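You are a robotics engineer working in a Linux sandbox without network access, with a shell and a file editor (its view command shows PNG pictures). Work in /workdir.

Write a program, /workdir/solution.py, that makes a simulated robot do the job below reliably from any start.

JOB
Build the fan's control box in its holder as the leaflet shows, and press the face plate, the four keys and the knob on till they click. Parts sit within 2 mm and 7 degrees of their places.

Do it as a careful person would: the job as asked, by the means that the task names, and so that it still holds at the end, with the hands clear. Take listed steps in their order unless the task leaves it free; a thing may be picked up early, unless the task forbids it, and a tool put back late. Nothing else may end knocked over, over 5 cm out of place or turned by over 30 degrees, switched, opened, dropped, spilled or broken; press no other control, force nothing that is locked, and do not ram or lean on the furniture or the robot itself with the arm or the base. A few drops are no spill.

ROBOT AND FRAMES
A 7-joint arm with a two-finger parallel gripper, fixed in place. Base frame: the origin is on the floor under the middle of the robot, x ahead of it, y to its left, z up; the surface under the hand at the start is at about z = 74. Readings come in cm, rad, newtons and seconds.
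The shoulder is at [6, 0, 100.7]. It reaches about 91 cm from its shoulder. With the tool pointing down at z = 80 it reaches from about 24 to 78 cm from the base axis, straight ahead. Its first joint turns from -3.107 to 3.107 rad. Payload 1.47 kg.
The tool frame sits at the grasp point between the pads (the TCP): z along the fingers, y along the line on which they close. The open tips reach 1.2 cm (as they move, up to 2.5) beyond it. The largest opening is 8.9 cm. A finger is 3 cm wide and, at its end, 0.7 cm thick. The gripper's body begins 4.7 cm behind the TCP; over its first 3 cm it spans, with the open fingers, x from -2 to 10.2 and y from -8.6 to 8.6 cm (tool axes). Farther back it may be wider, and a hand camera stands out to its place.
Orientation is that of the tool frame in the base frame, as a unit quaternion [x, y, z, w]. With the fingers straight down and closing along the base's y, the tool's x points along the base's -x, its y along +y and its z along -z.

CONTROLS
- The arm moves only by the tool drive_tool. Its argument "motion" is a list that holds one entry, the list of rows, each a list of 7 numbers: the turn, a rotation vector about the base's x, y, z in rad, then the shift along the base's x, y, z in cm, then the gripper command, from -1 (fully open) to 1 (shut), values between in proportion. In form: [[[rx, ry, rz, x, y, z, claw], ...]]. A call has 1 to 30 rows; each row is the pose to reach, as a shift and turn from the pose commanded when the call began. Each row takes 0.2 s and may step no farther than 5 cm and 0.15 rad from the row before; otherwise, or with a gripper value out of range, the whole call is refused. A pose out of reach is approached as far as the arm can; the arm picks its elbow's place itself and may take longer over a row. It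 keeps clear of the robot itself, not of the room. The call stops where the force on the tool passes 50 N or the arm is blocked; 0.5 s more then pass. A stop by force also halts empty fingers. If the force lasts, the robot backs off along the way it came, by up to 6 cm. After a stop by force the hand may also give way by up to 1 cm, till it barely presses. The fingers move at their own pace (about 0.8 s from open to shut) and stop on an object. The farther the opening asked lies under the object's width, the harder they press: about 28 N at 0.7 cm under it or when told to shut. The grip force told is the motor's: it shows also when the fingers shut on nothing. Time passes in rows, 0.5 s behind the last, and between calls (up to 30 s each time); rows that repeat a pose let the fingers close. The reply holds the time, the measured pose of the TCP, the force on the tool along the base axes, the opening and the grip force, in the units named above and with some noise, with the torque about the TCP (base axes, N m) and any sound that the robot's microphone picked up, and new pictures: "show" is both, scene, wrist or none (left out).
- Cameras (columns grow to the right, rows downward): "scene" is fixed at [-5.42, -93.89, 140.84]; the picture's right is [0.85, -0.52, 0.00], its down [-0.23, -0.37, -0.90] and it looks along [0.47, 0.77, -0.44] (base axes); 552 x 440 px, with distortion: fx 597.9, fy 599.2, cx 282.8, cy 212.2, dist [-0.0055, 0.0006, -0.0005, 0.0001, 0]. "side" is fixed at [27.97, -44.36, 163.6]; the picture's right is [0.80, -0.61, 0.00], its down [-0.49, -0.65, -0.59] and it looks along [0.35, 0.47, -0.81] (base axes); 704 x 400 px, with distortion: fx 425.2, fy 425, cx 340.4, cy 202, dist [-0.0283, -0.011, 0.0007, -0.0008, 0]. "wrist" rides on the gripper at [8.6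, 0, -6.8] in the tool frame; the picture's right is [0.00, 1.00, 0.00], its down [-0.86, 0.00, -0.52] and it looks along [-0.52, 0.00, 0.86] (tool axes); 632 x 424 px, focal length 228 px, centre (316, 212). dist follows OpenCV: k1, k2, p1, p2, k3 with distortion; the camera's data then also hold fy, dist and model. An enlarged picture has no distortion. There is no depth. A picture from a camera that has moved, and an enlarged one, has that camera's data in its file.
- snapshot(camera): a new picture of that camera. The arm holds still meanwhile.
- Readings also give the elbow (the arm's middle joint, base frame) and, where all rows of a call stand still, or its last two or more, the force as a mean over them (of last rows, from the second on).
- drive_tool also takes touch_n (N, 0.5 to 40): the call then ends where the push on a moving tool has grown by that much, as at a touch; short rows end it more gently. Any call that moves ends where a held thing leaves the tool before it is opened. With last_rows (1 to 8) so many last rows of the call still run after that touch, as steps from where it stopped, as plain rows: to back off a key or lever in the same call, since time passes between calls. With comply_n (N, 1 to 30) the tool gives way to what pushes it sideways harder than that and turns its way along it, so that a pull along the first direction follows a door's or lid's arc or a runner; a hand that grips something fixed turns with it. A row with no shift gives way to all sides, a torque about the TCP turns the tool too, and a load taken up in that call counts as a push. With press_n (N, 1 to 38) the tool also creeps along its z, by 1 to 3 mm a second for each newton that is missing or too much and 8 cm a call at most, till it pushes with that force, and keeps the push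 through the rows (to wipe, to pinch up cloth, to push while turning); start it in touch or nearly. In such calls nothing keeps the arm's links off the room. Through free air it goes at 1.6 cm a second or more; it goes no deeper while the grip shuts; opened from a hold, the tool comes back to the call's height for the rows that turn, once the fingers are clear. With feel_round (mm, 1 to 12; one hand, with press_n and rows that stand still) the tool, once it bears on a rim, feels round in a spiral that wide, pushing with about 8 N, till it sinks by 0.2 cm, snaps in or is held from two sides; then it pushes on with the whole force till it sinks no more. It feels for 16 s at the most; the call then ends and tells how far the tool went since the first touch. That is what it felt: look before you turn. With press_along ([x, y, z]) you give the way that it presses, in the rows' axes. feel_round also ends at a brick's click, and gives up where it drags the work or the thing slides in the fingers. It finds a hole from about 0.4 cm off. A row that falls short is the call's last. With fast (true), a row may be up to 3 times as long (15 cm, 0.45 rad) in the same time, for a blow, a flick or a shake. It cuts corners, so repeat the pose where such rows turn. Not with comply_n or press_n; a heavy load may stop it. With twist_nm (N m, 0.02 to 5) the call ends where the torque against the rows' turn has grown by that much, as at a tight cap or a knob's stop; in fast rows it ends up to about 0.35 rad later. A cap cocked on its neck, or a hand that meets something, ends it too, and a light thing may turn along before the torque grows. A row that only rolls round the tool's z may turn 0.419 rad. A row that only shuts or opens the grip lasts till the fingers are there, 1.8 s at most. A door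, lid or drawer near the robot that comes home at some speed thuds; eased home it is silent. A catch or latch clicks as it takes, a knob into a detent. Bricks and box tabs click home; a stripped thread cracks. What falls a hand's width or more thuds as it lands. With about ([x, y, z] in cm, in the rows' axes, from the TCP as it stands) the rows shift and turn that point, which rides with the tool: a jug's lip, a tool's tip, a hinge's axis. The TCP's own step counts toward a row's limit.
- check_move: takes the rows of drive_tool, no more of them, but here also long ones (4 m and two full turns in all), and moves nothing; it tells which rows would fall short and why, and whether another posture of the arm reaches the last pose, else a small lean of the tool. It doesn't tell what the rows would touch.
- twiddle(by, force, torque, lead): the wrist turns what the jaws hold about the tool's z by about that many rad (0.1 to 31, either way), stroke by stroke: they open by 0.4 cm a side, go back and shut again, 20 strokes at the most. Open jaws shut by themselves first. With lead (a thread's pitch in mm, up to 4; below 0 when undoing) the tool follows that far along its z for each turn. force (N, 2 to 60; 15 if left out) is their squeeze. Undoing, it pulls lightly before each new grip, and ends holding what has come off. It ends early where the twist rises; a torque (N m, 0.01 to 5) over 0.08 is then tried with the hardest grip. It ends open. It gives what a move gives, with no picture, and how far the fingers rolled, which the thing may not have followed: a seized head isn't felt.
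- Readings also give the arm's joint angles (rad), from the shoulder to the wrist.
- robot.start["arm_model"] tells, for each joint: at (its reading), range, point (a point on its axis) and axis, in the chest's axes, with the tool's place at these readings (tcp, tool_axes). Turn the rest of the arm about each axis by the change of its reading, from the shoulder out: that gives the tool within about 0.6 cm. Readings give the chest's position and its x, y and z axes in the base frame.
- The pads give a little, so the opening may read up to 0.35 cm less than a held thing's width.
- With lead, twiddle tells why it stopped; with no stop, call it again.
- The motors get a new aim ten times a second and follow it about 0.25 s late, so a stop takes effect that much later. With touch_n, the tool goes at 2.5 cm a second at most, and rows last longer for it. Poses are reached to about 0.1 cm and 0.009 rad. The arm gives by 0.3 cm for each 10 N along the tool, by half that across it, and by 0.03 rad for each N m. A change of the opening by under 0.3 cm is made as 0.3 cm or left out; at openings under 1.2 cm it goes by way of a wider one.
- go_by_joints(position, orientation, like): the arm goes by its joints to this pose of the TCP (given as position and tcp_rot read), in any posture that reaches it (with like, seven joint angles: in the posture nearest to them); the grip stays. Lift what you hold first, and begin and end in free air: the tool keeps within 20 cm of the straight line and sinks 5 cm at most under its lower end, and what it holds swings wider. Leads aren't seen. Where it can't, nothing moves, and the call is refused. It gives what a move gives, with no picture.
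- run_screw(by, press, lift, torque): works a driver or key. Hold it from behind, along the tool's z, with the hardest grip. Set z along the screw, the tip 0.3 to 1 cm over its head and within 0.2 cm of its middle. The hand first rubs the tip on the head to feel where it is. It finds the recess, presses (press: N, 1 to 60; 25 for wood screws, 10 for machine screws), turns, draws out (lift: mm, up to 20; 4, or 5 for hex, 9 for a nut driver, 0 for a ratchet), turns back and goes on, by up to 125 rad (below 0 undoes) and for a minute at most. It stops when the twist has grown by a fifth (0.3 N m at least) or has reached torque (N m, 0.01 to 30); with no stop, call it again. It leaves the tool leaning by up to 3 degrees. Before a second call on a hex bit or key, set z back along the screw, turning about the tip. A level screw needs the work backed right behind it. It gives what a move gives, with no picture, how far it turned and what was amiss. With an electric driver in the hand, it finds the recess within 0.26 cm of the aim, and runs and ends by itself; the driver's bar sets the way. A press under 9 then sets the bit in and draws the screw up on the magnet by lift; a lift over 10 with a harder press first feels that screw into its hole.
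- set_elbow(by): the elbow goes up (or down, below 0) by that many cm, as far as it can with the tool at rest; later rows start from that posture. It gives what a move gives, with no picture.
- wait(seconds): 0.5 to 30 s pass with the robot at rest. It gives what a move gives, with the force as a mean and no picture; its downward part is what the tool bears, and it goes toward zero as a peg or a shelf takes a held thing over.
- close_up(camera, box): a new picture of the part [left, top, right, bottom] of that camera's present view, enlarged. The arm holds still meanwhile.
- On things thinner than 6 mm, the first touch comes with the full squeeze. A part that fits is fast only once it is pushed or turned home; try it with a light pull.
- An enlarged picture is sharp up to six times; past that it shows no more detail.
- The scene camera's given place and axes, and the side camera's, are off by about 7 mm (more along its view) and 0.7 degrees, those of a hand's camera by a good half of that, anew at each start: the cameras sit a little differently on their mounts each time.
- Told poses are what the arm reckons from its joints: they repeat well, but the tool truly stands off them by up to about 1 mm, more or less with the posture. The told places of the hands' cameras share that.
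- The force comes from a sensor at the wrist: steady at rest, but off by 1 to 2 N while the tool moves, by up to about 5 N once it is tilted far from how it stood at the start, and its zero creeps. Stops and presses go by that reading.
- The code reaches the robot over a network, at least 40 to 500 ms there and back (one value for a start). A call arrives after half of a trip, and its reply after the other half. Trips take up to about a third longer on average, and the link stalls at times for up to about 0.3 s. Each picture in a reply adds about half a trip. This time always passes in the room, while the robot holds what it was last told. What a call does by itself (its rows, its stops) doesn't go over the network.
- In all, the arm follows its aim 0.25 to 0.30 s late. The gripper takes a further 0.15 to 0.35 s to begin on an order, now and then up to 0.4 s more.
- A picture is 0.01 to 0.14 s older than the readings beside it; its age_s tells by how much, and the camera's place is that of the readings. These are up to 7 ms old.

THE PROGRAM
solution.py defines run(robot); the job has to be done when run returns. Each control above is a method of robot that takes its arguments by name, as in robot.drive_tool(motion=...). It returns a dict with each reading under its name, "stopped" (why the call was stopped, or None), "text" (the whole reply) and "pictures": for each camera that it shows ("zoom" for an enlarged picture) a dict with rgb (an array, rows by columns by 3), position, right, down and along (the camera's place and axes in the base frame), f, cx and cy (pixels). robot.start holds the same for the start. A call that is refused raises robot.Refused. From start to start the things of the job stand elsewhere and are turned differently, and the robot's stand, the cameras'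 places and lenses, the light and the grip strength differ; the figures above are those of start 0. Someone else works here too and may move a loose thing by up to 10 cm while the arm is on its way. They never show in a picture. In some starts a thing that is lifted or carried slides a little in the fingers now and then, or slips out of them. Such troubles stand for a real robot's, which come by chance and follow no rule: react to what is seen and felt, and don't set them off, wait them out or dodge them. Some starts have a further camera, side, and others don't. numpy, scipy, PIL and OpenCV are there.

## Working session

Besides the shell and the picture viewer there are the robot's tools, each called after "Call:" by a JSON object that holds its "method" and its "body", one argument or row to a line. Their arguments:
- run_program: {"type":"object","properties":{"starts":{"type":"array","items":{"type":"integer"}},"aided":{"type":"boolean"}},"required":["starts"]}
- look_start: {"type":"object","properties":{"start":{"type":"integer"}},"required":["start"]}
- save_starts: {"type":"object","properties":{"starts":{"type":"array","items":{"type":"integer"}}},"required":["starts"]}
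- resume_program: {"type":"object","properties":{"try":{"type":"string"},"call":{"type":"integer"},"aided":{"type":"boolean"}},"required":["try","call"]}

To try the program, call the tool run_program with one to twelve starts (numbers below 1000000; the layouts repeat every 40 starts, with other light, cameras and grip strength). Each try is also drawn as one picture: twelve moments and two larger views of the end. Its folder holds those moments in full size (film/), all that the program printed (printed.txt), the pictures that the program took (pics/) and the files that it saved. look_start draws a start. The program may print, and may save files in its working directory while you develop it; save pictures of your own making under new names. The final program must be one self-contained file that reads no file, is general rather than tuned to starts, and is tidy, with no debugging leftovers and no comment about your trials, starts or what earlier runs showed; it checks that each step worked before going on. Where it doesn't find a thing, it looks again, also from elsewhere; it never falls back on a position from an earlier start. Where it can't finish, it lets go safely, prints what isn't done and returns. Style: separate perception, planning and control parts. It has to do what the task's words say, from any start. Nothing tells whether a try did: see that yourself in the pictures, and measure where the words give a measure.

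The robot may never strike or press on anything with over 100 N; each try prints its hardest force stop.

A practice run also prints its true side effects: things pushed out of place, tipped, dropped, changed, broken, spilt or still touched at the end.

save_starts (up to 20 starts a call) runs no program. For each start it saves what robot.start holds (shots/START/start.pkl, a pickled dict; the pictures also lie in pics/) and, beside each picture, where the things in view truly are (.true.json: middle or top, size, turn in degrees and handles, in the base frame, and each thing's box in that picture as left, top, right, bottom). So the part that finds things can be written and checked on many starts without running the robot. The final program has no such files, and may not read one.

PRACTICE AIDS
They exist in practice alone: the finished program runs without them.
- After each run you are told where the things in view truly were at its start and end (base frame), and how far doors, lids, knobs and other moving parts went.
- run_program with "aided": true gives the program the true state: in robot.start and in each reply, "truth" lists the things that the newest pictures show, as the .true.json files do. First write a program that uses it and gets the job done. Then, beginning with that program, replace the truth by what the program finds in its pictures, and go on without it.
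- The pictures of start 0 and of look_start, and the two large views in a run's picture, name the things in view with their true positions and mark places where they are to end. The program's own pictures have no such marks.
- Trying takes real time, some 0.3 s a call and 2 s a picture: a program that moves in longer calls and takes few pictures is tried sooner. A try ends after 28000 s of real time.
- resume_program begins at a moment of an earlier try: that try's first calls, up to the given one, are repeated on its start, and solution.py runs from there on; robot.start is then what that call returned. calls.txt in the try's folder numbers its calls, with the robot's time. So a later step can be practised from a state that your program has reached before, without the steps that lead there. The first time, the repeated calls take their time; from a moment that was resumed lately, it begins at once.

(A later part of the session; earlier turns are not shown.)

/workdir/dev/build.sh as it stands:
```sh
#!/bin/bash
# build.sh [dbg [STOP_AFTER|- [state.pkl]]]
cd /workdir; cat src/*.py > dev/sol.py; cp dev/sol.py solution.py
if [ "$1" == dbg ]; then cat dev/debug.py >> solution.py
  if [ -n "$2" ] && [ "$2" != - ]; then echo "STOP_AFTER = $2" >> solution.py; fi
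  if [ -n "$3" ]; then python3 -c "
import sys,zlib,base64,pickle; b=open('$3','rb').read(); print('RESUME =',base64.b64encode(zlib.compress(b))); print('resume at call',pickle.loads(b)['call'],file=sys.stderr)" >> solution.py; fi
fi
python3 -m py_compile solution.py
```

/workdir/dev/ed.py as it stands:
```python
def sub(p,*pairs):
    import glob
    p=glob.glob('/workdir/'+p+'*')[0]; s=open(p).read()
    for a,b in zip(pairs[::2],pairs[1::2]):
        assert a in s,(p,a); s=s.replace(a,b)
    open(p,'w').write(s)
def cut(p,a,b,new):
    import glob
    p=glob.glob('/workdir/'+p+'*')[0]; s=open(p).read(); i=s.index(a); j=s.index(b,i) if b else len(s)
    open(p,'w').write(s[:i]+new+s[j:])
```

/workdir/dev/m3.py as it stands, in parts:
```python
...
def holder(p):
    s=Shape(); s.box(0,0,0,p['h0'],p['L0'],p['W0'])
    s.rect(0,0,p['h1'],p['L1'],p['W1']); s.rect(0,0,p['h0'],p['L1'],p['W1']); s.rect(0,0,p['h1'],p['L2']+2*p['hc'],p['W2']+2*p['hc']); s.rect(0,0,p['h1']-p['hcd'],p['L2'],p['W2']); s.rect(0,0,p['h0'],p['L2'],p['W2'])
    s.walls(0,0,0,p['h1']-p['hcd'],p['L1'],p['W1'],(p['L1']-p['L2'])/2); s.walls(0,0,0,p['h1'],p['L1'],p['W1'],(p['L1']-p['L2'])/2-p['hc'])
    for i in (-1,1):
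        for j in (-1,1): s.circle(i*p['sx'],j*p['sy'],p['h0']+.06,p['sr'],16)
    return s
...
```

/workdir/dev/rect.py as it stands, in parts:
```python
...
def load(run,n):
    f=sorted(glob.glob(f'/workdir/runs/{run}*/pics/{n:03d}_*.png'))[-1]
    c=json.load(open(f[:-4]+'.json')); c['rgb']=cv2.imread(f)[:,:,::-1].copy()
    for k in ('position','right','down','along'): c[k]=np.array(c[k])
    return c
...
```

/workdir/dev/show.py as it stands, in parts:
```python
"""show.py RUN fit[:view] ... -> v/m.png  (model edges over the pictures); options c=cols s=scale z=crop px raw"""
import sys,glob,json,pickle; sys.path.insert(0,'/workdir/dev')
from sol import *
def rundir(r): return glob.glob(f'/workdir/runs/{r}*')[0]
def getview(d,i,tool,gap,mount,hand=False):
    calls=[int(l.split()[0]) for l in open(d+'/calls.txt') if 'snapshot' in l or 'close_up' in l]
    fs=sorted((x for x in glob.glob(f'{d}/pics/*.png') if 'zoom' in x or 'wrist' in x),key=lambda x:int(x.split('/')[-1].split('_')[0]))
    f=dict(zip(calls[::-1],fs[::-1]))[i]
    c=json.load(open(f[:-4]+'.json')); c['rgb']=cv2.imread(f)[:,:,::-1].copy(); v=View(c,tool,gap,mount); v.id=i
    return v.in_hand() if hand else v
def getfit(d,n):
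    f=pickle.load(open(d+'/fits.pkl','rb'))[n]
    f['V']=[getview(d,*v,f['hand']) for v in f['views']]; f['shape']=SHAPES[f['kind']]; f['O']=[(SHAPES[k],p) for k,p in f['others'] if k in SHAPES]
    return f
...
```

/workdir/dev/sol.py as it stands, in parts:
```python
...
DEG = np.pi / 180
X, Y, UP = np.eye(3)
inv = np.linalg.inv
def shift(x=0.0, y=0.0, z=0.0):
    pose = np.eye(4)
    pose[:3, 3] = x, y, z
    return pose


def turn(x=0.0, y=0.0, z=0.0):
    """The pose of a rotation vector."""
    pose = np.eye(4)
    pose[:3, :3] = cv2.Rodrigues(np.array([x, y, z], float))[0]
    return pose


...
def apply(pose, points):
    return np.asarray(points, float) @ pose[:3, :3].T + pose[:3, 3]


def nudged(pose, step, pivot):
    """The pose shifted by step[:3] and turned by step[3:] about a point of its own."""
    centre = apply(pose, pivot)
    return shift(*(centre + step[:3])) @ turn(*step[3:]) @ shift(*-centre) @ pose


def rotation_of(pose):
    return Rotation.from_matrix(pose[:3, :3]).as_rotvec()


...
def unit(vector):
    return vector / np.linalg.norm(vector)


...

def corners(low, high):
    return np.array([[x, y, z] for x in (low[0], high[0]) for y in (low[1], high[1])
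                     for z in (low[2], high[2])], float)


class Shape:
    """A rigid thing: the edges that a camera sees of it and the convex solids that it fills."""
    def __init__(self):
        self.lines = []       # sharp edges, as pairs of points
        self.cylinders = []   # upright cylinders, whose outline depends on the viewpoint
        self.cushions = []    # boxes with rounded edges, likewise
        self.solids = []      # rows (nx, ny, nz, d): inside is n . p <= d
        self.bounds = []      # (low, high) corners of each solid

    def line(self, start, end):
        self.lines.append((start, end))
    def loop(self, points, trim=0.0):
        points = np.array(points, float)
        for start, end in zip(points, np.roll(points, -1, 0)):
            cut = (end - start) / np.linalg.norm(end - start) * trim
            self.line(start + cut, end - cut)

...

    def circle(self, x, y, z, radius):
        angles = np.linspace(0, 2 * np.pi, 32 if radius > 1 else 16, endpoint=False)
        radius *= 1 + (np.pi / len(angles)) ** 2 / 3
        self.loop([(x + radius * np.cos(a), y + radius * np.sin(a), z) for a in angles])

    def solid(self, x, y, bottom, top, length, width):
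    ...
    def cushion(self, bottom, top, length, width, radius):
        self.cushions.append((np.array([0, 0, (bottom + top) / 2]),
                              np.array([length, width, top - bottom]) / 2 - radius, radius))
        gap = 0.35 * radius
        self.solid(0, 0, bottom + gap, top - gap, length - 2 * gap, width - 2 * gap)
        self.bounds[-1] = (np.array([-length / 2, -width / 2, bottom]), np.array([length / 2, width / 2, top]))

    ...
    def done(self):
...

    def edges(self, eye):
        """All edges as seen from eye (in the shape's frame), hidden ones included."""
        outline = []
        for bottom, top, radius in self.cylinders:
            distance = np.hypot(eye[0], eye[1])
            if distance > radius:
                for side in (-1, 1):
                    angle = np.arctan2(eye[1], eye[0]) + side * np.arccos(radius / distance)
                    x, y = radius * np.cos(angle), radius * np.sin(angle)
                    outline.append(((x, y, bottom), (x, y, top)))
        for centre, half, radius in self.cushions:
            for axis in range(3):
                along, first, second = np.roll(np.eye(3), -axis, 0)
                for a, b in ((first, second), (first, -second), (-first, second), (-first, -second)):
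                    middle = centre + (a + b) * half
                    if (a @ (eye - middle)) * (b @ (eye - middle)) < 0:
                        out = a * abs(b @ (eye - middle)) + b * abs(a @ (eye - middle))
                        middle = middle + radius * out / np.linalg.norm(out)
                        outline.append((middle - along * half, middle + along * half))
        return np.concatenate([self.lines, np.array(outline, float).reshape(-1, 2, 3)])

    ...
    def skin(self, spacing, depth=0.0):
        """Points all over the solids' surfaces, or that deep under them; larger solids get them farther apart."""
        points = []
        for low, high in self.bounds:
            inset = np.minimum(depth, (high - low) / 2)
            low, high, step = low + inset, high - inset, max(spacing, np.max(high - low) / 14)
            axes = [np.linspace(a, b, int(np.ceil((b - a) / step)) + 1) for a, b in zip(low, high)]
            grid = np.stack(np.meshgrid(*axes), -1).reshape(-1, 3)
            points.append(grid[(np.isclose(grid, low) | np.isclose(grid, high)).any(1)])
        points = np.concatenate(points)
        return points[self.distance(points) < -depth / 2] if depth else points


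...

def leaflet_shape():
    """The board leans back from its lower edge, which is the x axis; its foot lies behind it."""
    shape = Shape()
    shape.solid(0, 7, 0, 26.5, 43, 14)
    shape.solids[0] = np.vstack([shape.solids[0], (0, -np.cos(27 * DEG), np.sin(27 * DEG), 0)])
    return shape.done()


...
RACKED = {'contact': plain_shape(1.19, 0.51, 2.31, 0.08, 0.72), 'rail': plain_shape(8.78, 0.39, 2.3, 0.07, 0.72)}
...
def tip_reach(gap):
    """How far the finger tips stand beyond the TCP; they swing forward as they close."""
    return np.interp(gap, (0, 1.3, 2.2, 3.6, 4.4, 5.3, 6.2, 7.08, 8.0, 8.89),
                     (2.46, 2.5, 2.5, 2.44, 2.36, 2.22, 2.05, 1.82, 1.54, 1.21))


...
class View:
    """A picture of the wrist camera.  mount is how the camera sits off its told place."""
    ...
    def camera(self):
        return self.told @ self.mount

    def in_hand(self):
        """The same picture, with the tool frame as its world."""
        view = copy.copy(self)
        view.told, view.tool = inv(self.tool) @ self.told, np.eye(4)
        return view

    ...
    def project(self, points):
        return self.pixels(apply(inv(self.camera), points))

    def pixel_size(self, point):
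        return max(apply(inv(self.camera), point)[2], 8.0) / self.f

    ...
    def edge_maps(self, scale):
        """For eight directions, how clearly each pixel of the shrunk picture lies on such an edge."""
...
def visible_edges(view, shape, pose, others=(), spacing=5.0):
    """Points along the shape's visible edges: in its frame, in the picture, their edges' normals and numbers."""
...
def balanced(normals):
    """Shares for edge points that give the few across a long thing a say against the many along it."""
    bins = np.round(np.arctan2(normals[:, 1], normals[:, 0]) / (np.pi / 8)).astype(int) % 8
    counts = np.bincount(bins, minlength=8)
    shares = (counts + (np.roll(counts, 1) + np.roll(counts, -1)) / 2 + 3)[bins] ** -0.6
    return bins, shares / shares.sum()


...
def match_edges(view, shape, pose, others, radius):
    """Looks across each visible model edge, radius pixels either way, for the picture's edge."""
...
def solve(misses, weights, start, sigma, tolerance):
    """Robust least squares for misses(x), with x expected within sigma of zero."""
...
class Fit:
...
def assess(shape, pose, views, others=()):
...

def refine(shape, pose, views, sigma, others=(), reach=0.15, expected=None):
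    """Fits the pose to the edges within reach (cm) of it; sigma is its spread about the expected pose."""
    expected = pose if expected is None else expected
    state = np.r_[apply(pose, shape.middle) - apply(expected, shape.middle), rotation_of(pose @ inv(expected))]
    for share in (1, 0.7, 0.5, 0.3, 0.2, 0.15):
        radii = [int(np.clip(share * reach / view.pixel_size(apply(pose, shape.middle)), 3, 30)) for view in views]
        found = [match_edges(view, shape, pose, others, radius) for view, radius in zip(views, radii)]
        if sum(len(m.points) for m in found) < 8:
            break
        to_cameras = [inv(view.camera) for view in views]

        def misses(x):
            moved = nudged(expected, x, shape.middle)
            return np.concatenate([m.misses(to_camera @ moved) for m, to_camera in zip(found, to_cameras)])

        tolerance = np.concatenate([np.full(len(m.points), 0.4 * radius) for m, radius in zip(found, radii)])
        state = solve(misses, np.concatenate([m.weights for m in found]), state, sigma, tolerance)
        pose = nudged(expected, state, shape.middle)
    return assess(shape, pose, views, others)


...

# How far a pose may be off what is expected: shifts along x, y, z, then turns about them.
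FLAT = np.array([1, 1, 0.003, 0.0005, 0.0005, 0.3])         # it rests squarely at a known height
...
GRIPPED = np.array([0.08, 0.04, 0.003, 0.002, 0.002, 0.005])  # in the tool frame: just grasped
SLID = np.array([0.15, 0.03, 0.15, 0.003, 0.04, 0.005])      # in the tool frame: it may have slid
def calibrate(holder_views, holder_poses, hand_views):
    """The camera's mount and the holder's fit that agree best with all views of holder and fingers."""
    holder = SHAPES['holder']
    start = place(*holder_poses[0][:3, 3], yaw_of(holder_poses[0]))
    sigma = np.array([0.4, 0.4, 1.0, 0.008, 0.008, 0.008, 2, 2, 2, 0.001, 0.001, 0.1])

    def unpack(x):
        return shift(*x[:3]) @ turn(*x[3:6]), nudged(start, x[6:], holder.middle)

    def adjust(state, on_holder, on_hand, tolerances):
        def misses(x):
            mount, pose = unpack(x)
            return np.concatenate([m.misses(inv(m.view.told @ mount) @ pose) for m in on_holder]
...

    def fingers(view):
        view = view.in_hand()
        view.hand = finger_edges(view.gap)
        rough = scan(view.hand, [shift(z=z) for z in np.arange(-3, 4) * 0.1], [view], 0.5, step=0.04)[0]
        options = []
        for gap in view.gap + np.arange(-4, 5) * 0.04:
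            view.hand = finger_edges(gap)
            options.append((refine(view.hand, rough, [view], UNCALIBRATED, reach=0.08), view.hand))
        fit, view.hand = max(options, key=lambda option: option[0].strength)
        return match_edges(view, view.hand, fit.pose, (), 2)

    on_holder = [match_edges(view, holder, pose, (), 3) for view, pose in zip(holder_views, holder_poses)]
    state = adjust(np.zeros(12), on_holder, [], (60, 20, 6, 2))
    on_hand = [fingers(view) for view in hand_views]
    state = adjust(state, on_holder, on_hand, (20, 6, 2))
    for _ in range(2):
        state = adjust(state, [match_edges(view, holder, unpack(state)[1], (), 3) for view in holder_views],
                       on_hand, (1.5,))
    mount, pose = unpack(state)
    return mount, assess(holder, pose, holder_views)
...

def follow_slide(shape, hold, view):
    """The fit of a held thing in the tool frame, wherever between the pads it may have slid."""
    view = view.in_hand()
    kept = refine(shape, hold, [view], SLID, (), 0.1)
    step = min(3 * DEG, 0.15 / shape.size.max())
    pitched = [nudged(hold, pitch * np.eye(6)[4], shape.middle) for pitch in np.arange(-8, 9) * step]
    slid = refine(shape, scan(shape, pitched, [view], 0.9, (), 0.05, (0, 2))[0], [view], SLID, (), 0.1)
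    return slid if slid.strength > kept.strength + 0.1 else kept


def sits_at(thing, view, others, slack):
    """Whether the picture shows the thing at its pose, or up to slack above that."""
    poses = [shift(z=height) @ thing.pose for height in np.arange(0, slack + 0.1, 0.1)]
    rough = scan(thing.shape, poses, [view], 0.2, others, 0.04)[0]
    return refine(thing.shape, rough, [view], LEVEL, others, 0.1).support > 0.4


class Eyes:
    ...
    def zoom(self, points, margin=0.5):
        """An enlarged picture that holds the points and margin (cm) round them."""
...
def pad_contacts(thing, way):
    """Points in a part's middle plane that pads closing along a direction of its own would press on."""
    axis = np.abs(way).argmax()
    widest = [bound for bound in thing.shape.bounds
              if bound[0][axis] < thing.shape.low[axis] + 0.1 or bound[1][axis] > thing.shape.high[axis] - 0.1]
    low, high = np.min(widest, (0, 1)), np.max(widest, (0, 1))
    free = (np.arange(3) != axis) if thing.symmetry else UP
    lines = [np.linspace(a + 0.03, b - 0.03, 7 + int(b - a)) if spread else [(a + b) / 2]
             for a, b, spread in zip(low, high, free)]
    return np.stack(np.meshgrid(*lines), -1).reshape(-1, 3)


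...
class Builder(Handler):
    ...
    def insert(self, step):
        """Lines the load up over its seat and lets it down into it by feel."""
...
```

```bash
cd /workdir; grep -E "fit#[0-9]+ (pick|check_hold|take_hold|grip)|TRUTH|left the tool" runs/021_start5/log.txt | sed -e 's/  */ /g' | cut -c1-120 | head -90
```

```text
[77] fit#199 pick case v[77] (0.077,-0.002,-3.083|179.67 t-0.0,-0.4) s0.76/0.75
[81] TRUTH cream switch case off(tool) [ 0.01 -0.03 0.05] yaw -90.0 tilt 0
[81] fit#200 check_hold case v[81] (0.135,0.006,-3.090|179.72 t-0.0,-0.4) s0.72/0.72
[95] fit#205 pick stem v[95] (-0.031,0.003,-4.789|-90.01 t0.0,-0.1) s0.90/0.89
[99] TRUTH black key stem off(tool) [ 0.02 -0.01 0.04] yaw -1.0 tilt 0
[99] fit#206 check_hold stem v[99] (-0.059,0.012,-4.781|-90.01 t0.0,0.2) s0.86/0.85
[113] fit#211 pick stem v[113] (0.031,-0.002,-4.809|-90.00 t-0.0,0.1) s0.91/0.91
[117] TRUTH black key stem off(tool) [ 0.04 -0.01 -0. ] yaw -90.0 tilt 1
[117] fit#212 check_hold stem v[117] (-0.050,0.003,-4.773|-89.99 t-0.0,1.3) s0.78/0.77
[131] fit#217 pick stem v[131] (0.072,-0.017,-4.829|-89.99 t-0.0,-0.4) s0.93/0.92
[135] TRUTH black key stem off(tool) [-0.03 -0.02 0.04] yaw -90.0 tilt 1
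[135] fit#218 check_hold stem v[135] (0.041,-0.018,-4.841|-90.00 t-0.0,-0.4) s0.89/0.89
[198] fit#269 pick stem v[198] (-0.008,0.033,-4.794|180.00) s0.88/0.86
[202] TRUTH black key stem off(tool) [-0.02 -0.03 0.03] yaw -180.0 tilt 0
[202] fit#270 check_hold stem v[202] (-0.000,0.041,-4.763|179.99 t0.0,-0.4) s0.73/0.69
[217] fit#275 pick bar v[217] (4.591,0.006,-2.564|-0.06 t0.0,-0.2) s0.85/0.83
[219] STOP time: 425.4 | position: [68.61, -6.5, 83.16] | tcp_rot: [0.756, -0.654, 0.003, -0.001] | force: [-0.5, 0.0, 0
[219] drive 19 [68.61, -6.5, 83.16] F [-0.5, 0.0, 0.0] gap 0.0 stopped in row 5: the held thing left the tool; the comma
[238] fit#287 pick bar v[238] (-2.482,0.030,-2.556|0.22 t0.0,-0.3) s0.77/0.76
[243] TRUTH steel latch bar off(tool) [ 0.09 -0.03 0.04] yaw 90.0 tilt 0
[243] fit#288 check_hold bar v[243] (-2.553,0.033,-2.568|0.21 t0.0,0.2) s0.71/0.70
[257] fit#293 pick hand v[257] (-1.088,-0.036,-3.899|90.01) s0.94/0.94
[261] TRUTH copper speed contact off(tool) [ 0.01 0.01 -0.05] yaw -90.0 tilt 5
[261] fit#294 check_hold contact v[261] (-1.121,-0.023,-3.894|90.02 t-0.0,-0.3) s0.68/0.62
[275] fit#299 pick hand v[275] (-1.123,-0.026,-3.886|90.01 t0.0,0.2) s1.00/1.00
[279] TRUTH copper speed contact off(tool) [-0.01 0.01 -0.08] yaw -90.0 tilt 4
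[279] fit#300 check_hold contact v[279] (-1.046,-0.032,-3.921|90.01 t0.0,-0.6) s0.78/0.71
[293] fit#305 pick hand v[293] (-1.151,-0.016,-3.888|90.00 t0.0,0.2) s0.85/0.73
[297] TRUTH copper speed contact off(tool) [ 0.01 -0.01 0.04] yaw -90.0 tilt 0
[297] fit#306 check_hold contact v[297] (-1.132,-0.006,-3.908|89.99) s0.62/0.59
[312] fit#311 pick hand v[312] (-5.132,0.011,-4.092|-179.98 t0.0,0.3) s0.81/0.81
[314] STOP time: 600.6 | position: [62.98, -2.03, 84.63] | tcp_rot: [0.972, 0.236, 0.003, -0.001] | force: [-0.2, -0.4, 
[314] drive 28 [62.98, -2.03, 84.63] F [-0.2, -0.4, 0.5] gap 0.0 stopped in row 20: the held thing left the tool; the co
[335] fit#363 pick timer v[335] (0.010,0.020,-3.719|150.00) s0.83/0.82
[339] TRUTH clockwork timer off(tool) [ 0.03 -0.03 0.07] yaw -132.0 tilt 0
[339] fit#364 check_hold timer v[339] (0.035,0.036,-3.696|149.99 t0.0,-1.2) s0.73/0.73
[354] fit#369 pick lamp v[354] (0.711,0.049,-2.921|-164.48 t0.1,-15.0) s0.80/0.78
[372] fit#375 pick lamp v[372] (-0.386,0.018,-4.873|-180.00 t-0.0,0.1) s0.77/0.72
[376] TRUTH orange pilot lamp off(tool) [ 0.03 -0.01 -0.05] yaw -9.0 tilt 0
[376] fit#376 check_hold lamp v[376] (-0.501,0.043,-4.880|180.00 t-0.0,0.6) s0.62/0.61
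[398] fit#389 pick plate v[398] (-0.027,0.024,-2.499|-0.07) s0.96/0.93
[401] TRUTH grey face plate off(tool) [ 0.06 -0.11 0. ] yaw -90.0 tilt 0
[404] TRUTH grey face plate off(tool) [ 0.03 -0.02 0.04] yaw -90.0 tilt 0
[404] fit#391 check_hold plate v[404] (-0.118,0.034,-2.537|-0.04 t0.0,0.2) s0.89/0.89
[426] fit#395 pick key v[426] (0.334,0.007,-2.999|-180.00 t-0.0,0.1) s0.86/0.82
[430] fit#396 check_hold key v[430] (0.239,0.018,-2.970|179.99 t0.0,-0.1) s0.79/0.78
[449] fit#401 pick key v[449] (0.387,0.017,-3.038|180.00 t-0.0,0.3) s0.81/0.74
[453] TRUTH yellow push key off(tool) [-0. -0.04 -0.03] yaw -90.0 tilt 0
[453] fit#402 check_hold key v[453] (0.308,0.031,-2.980|180.00 t-0.0,0.2) s0.72/0.72
[471] fit#407 pick key v[471] (0.385,-0.017,-3.101|-179.98) s0.86/0.81
[475] TRUTH white push key off(tool) [-0.2 0.04 0.2 ] yaw -90.0 tilt 3
[475] fit#408 check_hold key v[475] (0.341,-0.016,-3.084|179.97 t0.0,-0.2) s0.70/0.69
[493] fit#413 pick key v[493] (0.444,0.005,-3.024|179.99 t0.0,0.1) s0.86/0.81
[497] TRUTH red push key off(tool) [-0.01 -0.01 -0.01] yaw 90.0 tilt 1
[497] fit#414 check_hold key v[497] (0.456,-0.002,-3.008|-180.00 t-0.0,-0.7) s0.79/0.79
[516] fit#419 pick knob v[516] (-0.009,-0.004,-2.857|-180.00 t-0.0,0.2) s0.85/0.82
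[520] fit#420 check_hold knob v[520] (-0.153,0.044,-2.780|180.00 t-0.0,0.7) s0.88/0.85
```

```bash
cd /workdir; cp -r src dev/src_v3; cat > /tmp/e.py <<'EOF'
import sys; sys.path.insert(0,'/workdir/dev')
from ed import *
# creases
sub('src/10',
"        self.bounds = []      # (low, high) corners of each solid\n",
"        self.bounds = []      # (low, high) corners of each solid\n        self.creases = False  # whether rounded edges count inside the outline too, where they are vague\n",
"""                    if (a @ (eye - middle)) * (b @ (eye - middle)) < 0:
                        out = a * abs(b @ (eye - middle)) + b * abs(a @ (eye - middle))
                        middle = middle + radius * out / np.linalg.norm(out)
                        outline.append((middle - along * half, middle + along * half))
""",
"""                    facing = a @ (eye - middle), b @ (eye - middle)
                    if facing[0] * facing[1] < 0:
                        middle = middle + radius * unit(a * abs(facing[1]) + b * abs(facing[0]))
                    elif self.creases and min(facing) > 0.15 * max(facing) > 0:
                        middle = middle + radius * unit(a + b)
                    else:
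                        continue
                    outline.append((middle - along * half, middle + along * half))
""",
"    def edges(self, eye):\n",
"""    def creased(self):
        shape = copy.copy(self)
        shape.creases = True
        return shape

    def edges(self, eye):
""")
cut('src/20','def refine(','# How far a pose may be off','''def refine(shape, pose, views, sigma, others=(), reach=0.15, expected=None, pivot=None):
    """Fits the pose to the edges within reach (cm) of it; sigma is its spread about the expected pose."""
    expected = pose if expected is None else expected
    pivot = shape.middle if pivot is None else pivot
    state = np.r_[apply(pose, pivot) - apply(expected, pivot), rotation_of(pose @ inv(expected))]
    for share in (1, 0.7, 0.5, 0.3, 0.2, 0.15):
        radii = [int(np.clip(share * reach / view.pixel_size(apply(pose, shape.middle)), 3, 30)) for view in views]
        found = [match_edges(view, shape, pose, others, radius) for view, radius in zip(views, radii)]
        if sum(len(m.points) for m in found) < 8:
            break
        to_cameras = [inv(view.camera) for view in views]

        def misses(x):
            moved = nudged(expected, x, pivot)
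            return np.concatenate([m.misses(to_camera @ moved) for m, to_camera in zip(found, to_cameras)])

        tolerance = np.concatenate([np.full(len(m.points), 0.4 * radius) for m, radius in zip(found, radii)])
        state = solve(misses, np.concatenate([m.weights for m in found]), state, sigma, tolerance)
        pose = nudged(expected, state, pivot)
    return assess(shape, pose, views, others)


def rate(shape, pose, moves, views, others, grain):
    """For each small shift of the pose, how well the shape's edges lie on the pictures', to about grain (cm)."""
    scores = []
    for view in views:
        scale = max(1, int(round(grain / view.pixel_size(apply(pose, shape.middle)))))
        points, spots, normals, _ = visible_edges(view, shape, pose, others, 3.0 * scale)
        if len(points) < 8:
            continue
        thin = slice(None, None, max(1, len(points) // 120))
        world, spots, normals = apply(pose, points[thin]), spots[thin], normals[thin]
        slopes = np.stack([(view.project(world + 0.1 * axis) - spots) / 0.1 for axis in np.eye(3)], 1)
        maps = view.edge_maps(scale)
        at = ((spots[:, None] + 0.5 + moves @ slopes) / scale).astype(np.int32)
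        bins, shares = balanced(normals)
        scores.append(shares @ maps[bins[:, None], np.clip(at[..., 1], 0, maps.shape[1] - 1),
                                    np.clip(at[..., 0], 0, maps.shape[2] - 1)])
    return np.mean(scores, 0) if scores else np.zeros(len(moves))


def scan(shape, poses, views, span, others=(), step=0.07):
    """Slides each pose over a level square of +-span; gives the best of each, best first."""
    line = np.arange(-round(span / step), round(span / step) + 1) * step
    moves = lattice(line, line, [0.0])
    ranked = []
    for pose in poses:
        scores = rate(shape, pose, moves, views, others, step)
        ranked.append((scores.max(), shift(*moves[scores.argmax()]) @ pose))
    return [pose for _, pose in sorted(ranked, key=lambda entry: -entry[0])]


''')
sub('src/10',"def corners(low, high):\n    return np.array([[x, y, z] for x in (low[0], high[0]) for y in (low[1], high[1])\n                     for z in (low[2], high[2])], float)\n",
'''def lattice(xs, ys, zs):
    return np.stack(np.meshgrid(xs, ys, zs, indexing='ij'), -1).reshape(-1, 3).astype(float)


def corners(low, high):
    return lattice(*zip(low, high))
''',"            grid = np.stack(np.meshgrid(*axes), -1).reshape(-1, 3)\n","            grid = lattice(*axes)\n")
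sub('src/40',"    return np.stack(np.meshgrid(*lines), -1).reshape(-1, 3)\n","    return lattice(*lines)\n")
cut('src/20',"    sigma = np.array([0.4, 0.4, 1.0","    def fingers(view)",'''    # The unknowns: the mount, the holder's pose, and the arm's own small error in each view of the holder.
    sigma = np.array([0.4, 0.4, 1.0, 0.008, 0.008, 0.008, 2, 2, 2, 0.001, 0.001, 0.1]
                     + [0.02, 0.02, 0.015, 0.0005, 0.0005, 0.0005] * len(holder_views))

    def unpack(x):
        pose = nudged(start, x[6:12], holder.middle)
        seen = [nudged(pose, error, holder.middle) for error in x[12:].reshape(-1, 6)]
        return shift(*x[:3]) @ turn(*x[3:6]), pose, seen

    def adjust(state, poses, on_hand, tolerances):
        on_holder = [match_edges(view, holder, pose, (), 3) for view, pose in zip(holder_views, poses)]

        def misses(x):
            mount, _, seen = unpack(x)
            return np.concatenate([m.misses(inv(m.view.told @ mount) @ pose) for m, pose in zip(on_holder, seen)]
                                  + [m.misses(inv(m.view.told @ mount)) for m in on_hand])

        for tolerance in tolerances:
            state = solve(misses, np.concatenate([m.weights for m in on_holder + on_hand]), state, sigma, tolerance)
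        for view in holder_views + hand_views:
            view.mount = unpack(state)[0]
        return state

''')
cut('src/20',"    on_holder = [match_edges(view, holder, pose, (), 3) for view, pose in zip(holder_views, holder_poses)]",None,'''    state = adjust(np.zeros(len(sigma)), holder_poses, [], (60, 20, 6, 2))
    on_hand = [fingers(view) for view in hand_views]
    for tolerances in ((20, 6, 2), (1.5,), (1.5,)):
        state = adjust(state, unpack(state)[2], on_hand, tolerances)
    mount, pose, _ = unpack(state)
    return mount, assess(holder, pose, holder_views)


''')
cut('src/35','def follow_slide(','def sits_at(','''def follow_slide(shape, hold, views, others, widely):
    """A held thing's pose in the tool frame: it may have sunk between the pads and turned about them."""
    others = [(other, inv(views[-1].tool) @ pose) for other, pose in others]
    views = [view.in_hand() for view in views]
    pinch = np.clip(apply(inv(hold), (0, 0, tip_reach(views[0].gap) - 0.6)), shape.low, shape.high)
    rough = hold
    if widely:
        moves = lattice(np.arange(-8, 9) * 0.05, [0.0], np.arange(-8, 19) * 0.05)
        step = min(2 * DEG, 0.08 / np.linalg.norm(shape.corners - pinch, axis=1).max())
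        rated = []
        for pitch in np.arange(-round(14 * DEG / step), round(14 * DEG / step) + 1) * step:
            pose = nudged(hold, pitch * np.eye(6)[4], pinch)
            scores = rate(shape.creased(), pose, moves, views, others, 0.05) - np.abs(moves) @ (0.25, 0, 0.1)
            rated.append((scores.max() - 0.3 * abs(pitch), shift(*moves[scores.argmax()]) @ pose))
        rough = max(rated, key=lambda entry: entry[0])[1]
    return refine(shape, rough, views, SLID, others, 0.1, hold, pinch).pose


''')
EOF
python3 /tmp/e.py; dev/build.sh; cat > dev/tslide.py <<'EOF'
from show import *
import sol, time
rng=np.random.default_rng(0); res={}
for r in sys.argv[1:]:
    d=rundir(r); F=pickle.load(open(d+'/fits.pkl','rb')); n=0
    for k,f in enumerate(F[:-1]):
        if f['caller']=='pick' and F[k+1]['caller']=='follow_slide':
            g=getfit(d,k+1); shape=g['shape']; kind=g['kind']
            if kind=='plate':
                n+=1
                if n>2: continue
            v=getview(d,*g['views'][0]); true=f['pose']; out=[]
            pinch=np.clip(apply(inv(true),(0,0,tip_reach(v.gap)-.6)),shape.low,shape.high); t=time.time()
            for j in range(5):
                lever=np.linalg.norm(shape.corners-pinch,axis=1).max()
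                s=np.zeros(6) if j==0 else np.r_[rng.normal(0,.05),0,rng.uniform(0,.5),0,rng.uniform(-8,8)*DEG,0]
                hold=nudged(true,-s,pinch); est=follow_slide(shape,hold,[v],[],True)
                low=shape.corners[shape.corners[:,2]<shape.low[2]+.01]
                e=(apply(est,low)-apply(true,low)); out.append((e[:,0].mean(),np.abs(e[:,2]).max(),rotation_of(est@inv(true))[1]/DEG))
            res.setdefault(kind,[]).append(out)
            o=np.array(out)
            if np.abs(o[0,0])>.13 or (np.abs(o[:,0])>.25).any(): print(r,k+1,kind,np.round(o,2).tolist())
for k,o in res.items():
    o=np.array(o); print(f'{k:8}',len(o),'none: x',o[:,0,0].mean().round(2),o[:,0,0].std().round(2),'z',o[:,0,1].mean().round(2),'p',o[:,0,2].std().round(1),'| slid x',o[:,1:,0].mean().round(2),o[:,1:,0].std().round(2),'z',o[:,1:,1].mean().round(2),'p',o[:,1:,2].std().round(1))
EOF
cd dev; time python3 tslide.py 026_start0 026_start4 026_start7 026_start10
```

```text
026_start0 147 stem [[-0.01, 0.02, -0.23], [0.05, 0.1, -1.59], [0.12, 0.2, -1.96], [0.49, 0.12, 7.47], [0.07, 0.13, -1.58]]
026_start0 183 stem [[-0.09, 0.04, -1.48], [-0.35, 0.19, -8.09], [0.03, 0.2, -3.27], [0.41, 0.12, 5.26], [0.13, 0.27, 2.71]]
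026_start0 209 stem [[-0.01, 0.01, 0.15], [-0.25, 0.35, -8.36], [0.03, 0.06, 0.31], [0.01, 0.03, 0.36], [0.02, 0.09, -0.65]]
026_start0 219 stem [[0.0, 0.02, -0.31], [0.14, 0.23, -2.13], [0.45, 0.12, 4.93], [0.05, 0.07, -0.62], [0.31, 0.15, 6.32]]
026_start0 225 stem [[-0.13, 0.04, -1.61], [0.38, 0.12, 6.54], [-0.08, 0.15, -2.75], [0.17, 0.43, 3.05], [0.01, 0.3, -4.3]]
026_start0 235 stem [[-0.0, 0.02, -0.27], [0.25, 0.35, 1.97], [-0.27, 0.24, -7.29], [0.08, 0.17, -1.72], [0.05, 0.12, -1.38]]
026_start0 241 stem [[0.01, 0.01, 0.08], [0.13, 0.2, -1.86], [0.03, 0.06, -0.86], [0.43, 0.56, 7.9], [-0.24, 0.31, -8.17]]
026_start0 261 contact [[-0.09, 0.04, -1.93], [0.06, 0.21, -3.49], [0.39, 0.35, 8.05], [0.03, 0.19, -3.99], [0.31, 0.22, 3.62]]
026_start0 287 contact [[0.04, 0.03, 0.62], [0.4, 0.21, 5.07], [0.08, 0.18, -3.12], [0.1, 0.05, -0.01], [0.23, 0.55, 5.6]]
026_start0 359 key [[-0.09, 0.09, -1.78], [-0.01, 0.17, -4.33], [0.35, 0.32, 2.45], [-0.13, 0.13, -2.92], [0.23, 0.2, 1.54]]
026_start0 382 key [[0.01, 0.1, -1.26], [0.09, 0.2, -1.63], [0.13, 0.21, -0.72], [0.27, 0.35, 4.06], [0.07, 0.13, -0.3]]
026_start4 188 stem [[0.01, 0.05, 0.34], [-0.35, 0.14, -7.72], [0.12, 0.15, -1.75], [-0.24, 0.16, -6.62], [0.06, 0.07, -1.39]]
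026_start4 198 stem [[-0.01, 0.02, -0.48], [0.01, 0.01, -0.3], [0.06, 0.09, -1.07], [0.27, 0.35, 6.1], [0.02, 0.17, -3.17]]
026_start4 208 stem [[0.01, 0.05, 0.3], [0.47, 0.11, 6.71], [0.13, 0.21, -2.36], [-0.25, 0.3, -8.54], [0.06, 0.01, 0.06]]
026_start4 218 stem [[-0.04, 0.01, -0.03], [0.01, 0.08, -0.89], [0.19, 0.06, 2.6], [0.09, 0.17, -1.66], [0.29, 0.05, 5.33]]
026_start4 224 stem [[0.03, 0.0, -0.02], [0.39, 0.1, 5.18], [0.08, 0.03, 0.22], [0.05, 0.03, -0.31], [-0.3, 0.13, -6.57]]
026_start4 254 contact [[-0.02, 0.05, -0.58], [0.2, 0.26, 4.29], [-0.01, 0.03, -0.97], [0.53, 0.3, 6.83], [0.03, 0.02, 0.34]]
026_start4 286 rail [[-0.02, 0.16, -0.76], [-0.02, 0.16, -0.12], [-0.19, 0.6, -6.0], [-0.33, 0.78, -7.21], [-0.14, 0.66, -4.62]]
026_start4 312 lamp [[-0.08, 0.01, -0.67], [0.29, 0.24, 2.05], [0.0, 0.13, -1.48], [-0.06, 0.04, -0.95], [0.01, 0.15, -1.55]]
026_start7 162 stem [[-0.03, 0.02, -0.33], [0.41, 0.08, 6.87], [0.48, 0.12, 7.29], [0.09, 0.15, -1.17], [0.02, 0.03, -0.24]]
026_start7 212 stem [[-0.02, 0.0, -0.13], [0.04, 0.08, -0.32], [0.15, 0.23, -1.6], [-0.29, 0.14, -6.02], [0.47, 0.13, 7.49]]
026_start7 222 stem [[-0.07, 0.02, -0.24], [-0.34, 0.17, -6.97], [0.07, 0.21, -2.12], [0.05, 0.18, -1.94], [0.09, 0.21, -1.79]]
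026_start7 232 stem [[-0.48, 0.47, -9.33], [0.31, 0.11, 4.03], [0.36, 0.11, 4.6], [-0.37, 0.58, -9.63], [-0.15, 0.24, -4.02]]
026_start7 238 stem [[0.02, 0.07, -0.75], [0.13, 0.16, -2.77], [0.46, 0.06, 5.37], [0.09, 0.05, -1.48], [-0.18, 0.2, -7.18]]
026_start7 258 contact [[0.2, 0.06, 3.39], [0.31, 0.21, 3.09], [-0.02, 0.05, -2.37], [0.09, 0.24, -3.93], [0.19, 0.02, 4.89]]
026_start7 274 contact [[0.16, 0.09, 3.28], [0.38, 0.24, 6.67], [0.06, 0.06, 1.44], [0.09, 0.11, 1.22], [-0.27, 0.1, -7.35]]
026_start7 287 contact [[0.03, 0.01, 0.79], [0.1, 0.12, -0.21], [0.38, 0.22, 5.99], [0.07, 0.21, -3.02], [0.28, 0.07, 7.18]]
026_start7 297 rail [[-0.06, 0.24, -1.11], [-0.09, 0.4, -0.78], [-0.23, 0.6, -5.08], [0.13, 0.72, 2.55], [0.3, 1.23, 7.48]]
026_start10 151 stem [[0.01, 0.01, 0.32], [0.13, 0.18, -0.91], [0.05, 0.06, 0.27], [0.02, 0.02, 0.47], [-0.35, 0.21, -7.56]]
026_start10 161 stem [[-0.05, 0.01, -0.04], [0.42, 0.12, 7.82], [-0.01, 0.09, -0.76], [-0.03, 0.02, 0.53], [0.41, 0.19, 5.58]]
026_start10 171 stem [[-0.0, 0.01, -0.12], [-0.22, 0.2, -6.34], [0.4, 0.11, 5.51], [-0.16, 0.18, -5.37], [0.03, 0.08, -1.28]]
026_start10 181 stem [[-0.02, 0.01, -0.28], [0.12, 0.21, -1.39], [-0.03, 0.02, -0.95], [0.4, 0.15, 4.8], [0.0, 0.04, -0.79]]
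026_start10 214 contact [[0.08, 0.01, 1.16], [0.4, 0.29, 2.9], [0.28, 0.09, 4.87], [0.13, 0.07, 0.53], [0.25, 0.04, 5.69]]
026_start10 227 contact [[0.02, 0.03, -0.34], [0.4, 0.24, 4.29], [0.28, 0.08, 3.9], [0.16, 0.22, -3.43], [0.15, 0.17, -1.29]]
case     4 none: x -0.0 0.03 z 0.02 p 0.2 | slid x 0.0 0.03 z 0.02 p 0.2
stem     22 none: x -0.04 0.1 z 0.04 p 2.0 | slid x 0.08 0.22 z 0.15 p 4.4
bar      4 none: x 0.02 0.03 z 0.05 p 0.3 | slid x 0.04 0.04 z 0.1 p 0.3
contact  12 none: x 0.05 0.09 z 0.04 p 1.6 | slid x 0.15 0.15 z 0.16 p 4.0
rail     4 none: x -0.04 0.01 z 0.15 p 0.2 | slid x -0.09 0.18 z 0.71 p 4.9
timer    5 none: x -0.0 0.05 z 0.05 p 0.3 | slid x 0.01 0.05 z 0.05 p 0.9
lamp     5 none: x -0.02 0.03 z 0.06 p 0.5 | slid x 0.09 0.07 z 0.14 p 1.1
plate    8 none: x 0.01 0.03 z 0.03 p 0.1 | slid x 0.01 0.03 z 0.03 p 0.1
key      4 none: x -0.01 0.05 z 0.08 p 1.3 | slid x 0.09 0.12 z 0.17 p 2.8
knob     1 none: x 0.03 0.0 z 0.17 p 0.0 | slid x 0.13 0.05 z 0.26 p 0.5
real	0m58.013s
user	0m57.620s
sys	0m0.342s
```

```bash
cd /workdir; python3 dev/show.py 026_start7 c=4 s=330 p=60 231 232 257 258 273 274 286 287; grep -n "fit#23[0-9] " runs/026_start7/log.txt | cut -c1-120
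```

```text
282:[214]   fit#230 pinpoint stem v[211, 214] (88.666,-17.976,74.006|-5.92) s0.96/0.96
289:[218]   fit#231 pick stem v[218] (1.830,0.046,-4.155|179.96 t-0.0,-34.9) s0.96/0.94
292:[222]   fit#232 follow_slide stem v[222] (1.807,0.035,-4.164|179.97 t-0.0,-34.6) s0.92/0.91
293:[222]   fit#233 follow_slide stem v[222] (2.93,0.06,-3.85| up[-0.76  0.    0.65] z[-0.76  0.    0.65]) s0.92/0.92
300:[229]   fit#234 look_over stem v[229] (68.469,-8.677,74.018|-0.02) s0.96/0.90
302:[232]   fit#235 pinpoint stem v[229, 232] (68.429,-8.726,74.036|-0.34 t-0.7,0.6) s0.92/0.91
303:[232]   fit#236 pinpoint stem v[229, 232] (68.458,-8.690,74.023|-3.41) s0.75/0.81
310:[236]   fit#237 pick stem v[236] (-0.007,0.019,-4.847|180.00 t-0.0,-0.1) s0.94/0.94
312:[239]   fit#238 follow_slide stem v[239] (-0.032,0.015,-4.902|180.00 t-0.0,-1.0) s0.90/0.90
313:[239]   fit#239 follow_slide stem v[239] (-0.239,0.019,-4.576|180.00 t-0.0,-3.9) s0.85/0.85
```

View /workdir/v/m.png

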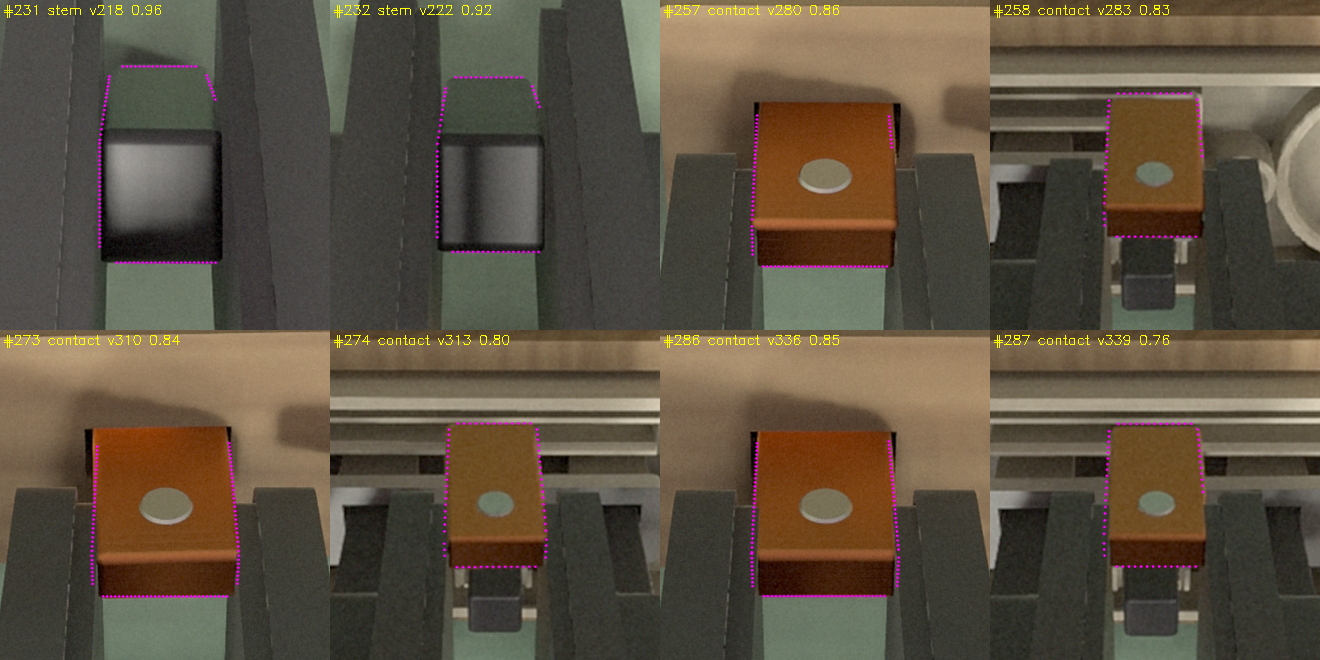

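```bash
cd /workdir; cat dev/pfit.py; cat dev/mont.py; ls runs/006_start0/pics | grep zoom | sed -n 18,34p | tr '\n' ' '; ls runs/007*/pics | grep -c png;  grep "recognise contact rack" runs/026_start0/log.txt
```

```text
"""fit model parameters to logged views with z anchored"""
from show import *
from scipy.optimize import minimize
def gather(runs,kind,callers=('pinpoint',)):
    out=[]
    for r in runs:
        d=rundir(r); F=pickle.load(open(d+'/fits.pkl','rb')); z=pickle.load(open(d+'/state00.pkl','rb'))['z']; seen=set()
        for f in F:
            key=tuple(v[0] for v in f['views'])
            if f['kind']==kind and f['caller'] in callers and key not in seen:
                seen.add(key); g=getfit(d,f['n']); g['z']=z; out.append(g)
    return out
def cost(shape,data,rest,verbose=False):
    tot=0
    for g in data:
        p=resting(g['pose'],shape,[g['z']+r for r in rest]); f=refine(shape,p,g['V'],FLAT,g['O'],.12); g['pose']=f.pose; c=[]
        for v in g['V']:
            px=v.pixel_size(apply(f.pose,shape.middle)); m=match_edges(v,shape,f.pose,g['O'],max(3,int(.06/px)))
            e=np.abs(m.misses(inv(v.camera)@f.pose))*px
            c.append(((e**2/(e**2+.02**2)).sum()+(m.tried-len(e)))/max(m.tried,1))
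        tot+=np.mean(c)
        if verbose: print('  ',np.round(c,2),f.pose[:3,3].round(3),round(f.support,2))
    return tot/len(data)
def tune(make,p,data,rest=(0,),steps=(.04,.02,.01)):
    p=dict(p); best=cost(make(**p),data,rest); print('start',round(best,3))
    for st in steps:
        for k in p:
            for sg in (1,-1):
                for _ in range(4):
                    q=dict(p); q[k]=round(q[k]+sg*st,3); c=cost(make(**q),data,rest)
                    if c<best-.002: best,p=c,q
                    else: break
    print(p,round(best,3)); cost(make(**p),data,rest,True); return p
import sys
from PIL import Image, ImageDraw
def mont(fs,out,cols=2,scale=1.0):
    ims=[Image.open(f).convert('RGB') for f in fs]
    w,h=int(ims[0].width*scale),int(ims[0].height*scale)
    M=Image.new('RGB',(w*cols,h*((len(ims)+cols-1)//cols)))
    for i,(im,f) in enumerate(zip(ims,fs)):
        im=im.resize((w,h),Image.LANCZOS); ImageDraw.Draw(im).text((4,4),f.split('/')[-1],fill=(255,0,0)); M.paste(im,((i%cols)*w,(i//cols)*h))
    M.save(out)
if __name__=='__main__':
    import glob
    run,cols,scale=sys.argv[1],int(sys.argv[2]),float(sys.argv[3])
    d=glob.glob(f'/workdir/runs/{run}*/pics')[0]
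    fs=[sorted(glob.glob(f'{d}/{int(n):03d}_*.png'))[-1] for n in sys.argv[4:]]
    mont(fs,'/workdir/v/m.png',cols,scale)
019_zoom.png 020_zoom.json 020_zoom.png 022_zoom.json 022_zoom.png 023_zoom.json 023_zoom.png 024_zoom.json 024_zoom.png 027_zoom.json 027_zoom.png 028_zoom.json 028_zoom.png 029_zoom.json 029_zoom.png 031_zoom.json 031_zoom.png 26
[36]   fit#78 recognise contact rack (63.533,-17.532,73.941|89.65) s0.85/0.85
```

```bash
cd /workdir/dev; cat > /tmp/r.py <<'EOF'
import sys,glob,json; sys.path.insert(0,'/workdir/dev')
from sol import *
# rectify onto the plane x = 63.5 -+ .2 (rack parts' faces), start 0
ims=[]
for f in sorted(glob.glob('/workdir/runs/00[67]*start0/pics/*zoom.png')):
    c=json.load(open(f[:-4]+'.json')); c['rgb']=cv2.imread(f)
    v=View(c,np.eye(4),4,shift(.06,-.07,-.15)@turn(-.004,-.003,0))
    e=v.camera[:3,3]; side=np.sign(e[0]-63.5)
    p=v.project(np.array([[63.5,-18.5,76],[63.5,-26,76]]))
    if abs(e[0]-63.5)<4 or not ((p>0)&(p<v.size)).all(): continue
    ys,zs=np.meshgrid(np.arange(-27.3,-13.3,1/80),np.arange(77.2,74.8,-1/80))
    g=v.project(np.stack([np.full_like(ys,63.5+side*.24),ys,zs],-1)).astype('f4'); im=cv2.remap(v.rgb,g,None,cv2.INTER_CUBIC)
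    for y in range(-4,5): cv2.line(im,(int((5+y)*80),0),(int((5+y)*80),14),(255,0,255),1)
    for z in (1,1.5,2): cv2.line(im,(0,int((77.2-74.38-z)*80)),(30,int((77.2-74.38-z)*80)),(255,0,255),1)
    cv2.putText(im,f[-30:]+str(side),(3,185),0,.4,(0,255,255)); ims.append(im)
print(len(ims)); cv2.imwrite('/workdir/v/m.png',np.vstack(ims[:4]))
EOF
python3 /tmp/r.py
```

```text
7
```

View /workdir/v/m.png

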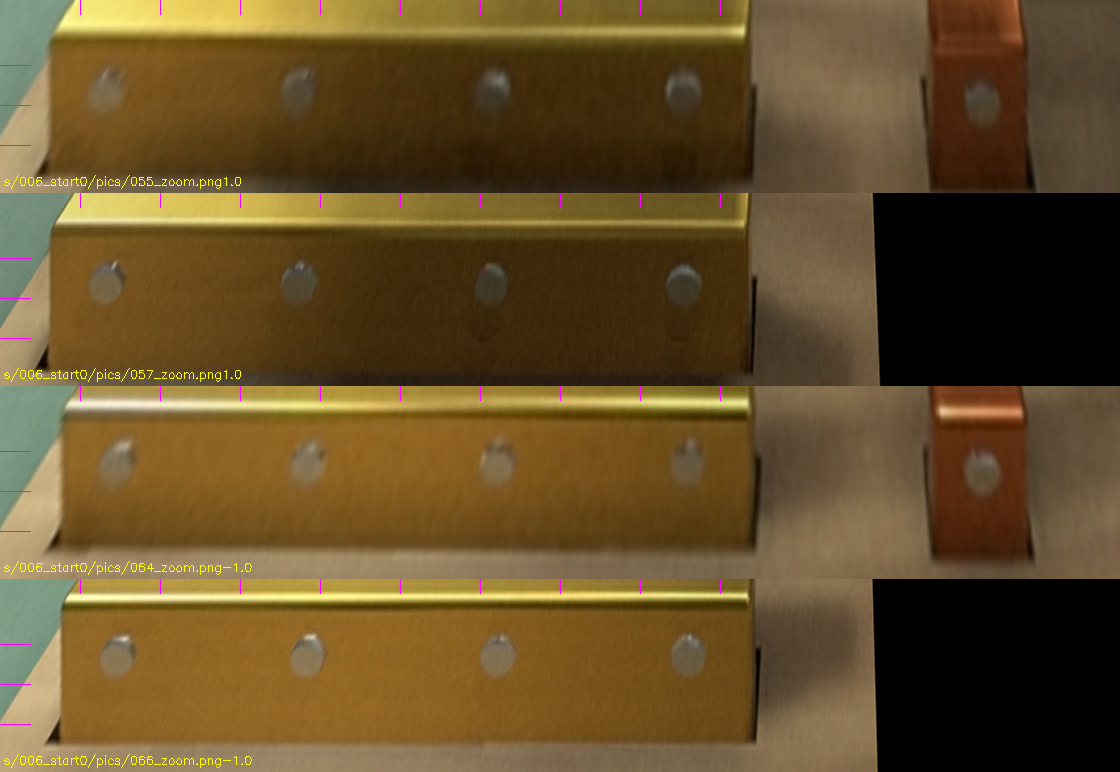

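```bash
cd /workdir; cat > /tmp/e.py <<'EOF'
import sys; sys.path.insert(0,'/workdir/dev')
from ed import *
sub('src/10',
"""    def circle(self, x, y, z, radius):
        angles = np.linspace(0, 2 * np.pi, 32 if radius > 1 else 16, endpoint=False)
        radius *= 1 + (np.pi / len(angles)) ** 2 / 3
        self.loop([(x + radius * np.cos(a), y + radius * np.sin(a), z) for a in angles])
""",
"""    def circle(self, x, y, z, radius, plane=(X, Y)):
        angles = np.linspace(0, 2 * np.pi, 32 if radius > 1 else 16 if radius > 0.25 else 8, endpoint=False)
        radius *= 1 + (np.pi / len(angles)) ** 2 / 3
        self.loop([(x, y, z) + radius * (np.cos(a) * plane[0] + np.sin(a) * plane[1]) for a in angles])
""",
"def leaflet_shape():",
'''def riveted_shape(length, width, rivets, bottom=0.0, z=1.8, out=0.04, r=0.21):
    """A contact or the rail, from some height up."""
    shape = Shape()
    shape.cushion(bottom, 2.3, length, width, 0.075)
    for x, side in product(rivets, (-1, 1)):
        shape.circle(x, side * (width / 2 + out), z, r, (X, UP))
    return shape.done()


def leaflet_shape():''')
EOF
python3 /tmp/e.py; dev/build.sh; cd dev; cat > /tmp/t.py <<'EOF'
import sys; sys.path.insert(0,'/workdir/dev')
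from pfit import *
data=[]
for r in ('026_start0','026_start4','026_start7'):
    d=rundir(r); F=pickle.load(open(d+'/fits.pkl','rb'))
    for k,f in enumerate(F):
        if f['caller']=='pick' and f['kind']=='hand' and F[k+1]['kind']=='contact':
            F[k]['kind']='contact'; v=[getview(d,*x,True) for x in f['views']]; data.append((f['pose'],v))
def c(z,out,r):
    s=riveted_shape(1.19,.51,(0,),.72,z,out,r); ring=copy.copy(s); ring.cushions=[]; t=[]
    for p,V in data:
        q=refine(RACKED['contact'],p,V,GRIPPED*3).pose
        t.append(rate(ring,q,np.zeros((1,3)),V,(),0.01)[0])
    return np.mean(t)
for out in (0.03,0.06):
  for r in (.2,.23): print(out,r,[round(c(z,out,r),2) for z in np.arange(1.55,2.0,.05)])
EOF
python3 /tmp/t.py
```

```text
0.03 0.2 [np.float64(nan), np.float64(nan), np.float64(nan), np.float64(nan), np.float64(nan), np.float64(nan), np.float64(nan), np.float64(nan), np.float64(nan)]
0.03 0.23 [np.float64(nan), np.float64(nan), np.float64(nan), np.float64(nan), np.float64(nan), np.float64(nan), np.float64(nan), np.float64(nan), np.float64(nan)]
0.06 0.2 [np.float64(nan), np.float64(nan), np.float64(nan), np.float64(nan), np.float64(nan), np.float64(nan), np.float64(nan), np.float64(nan), np.float64(nan)]
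0.06 0.23 [np.float64(nan), np.float64(nan), np.float64(nan), np.float64(nan), np.float64(nan), np.float64(nan), np.float64(nan), np.float64(nan), np.float64(nan)]
numpy/_core/fromnumeric.py:3860: RuntimeWarning: Mean of empty slice.
  return _methods._mean(a, axis=axis, dtype=dtype,
numpy/_core/_methods.py:144: RuntimeWarning: invalid value encountered in scalar divide
  ret = ret.dtype.type(ret / rcount)
```

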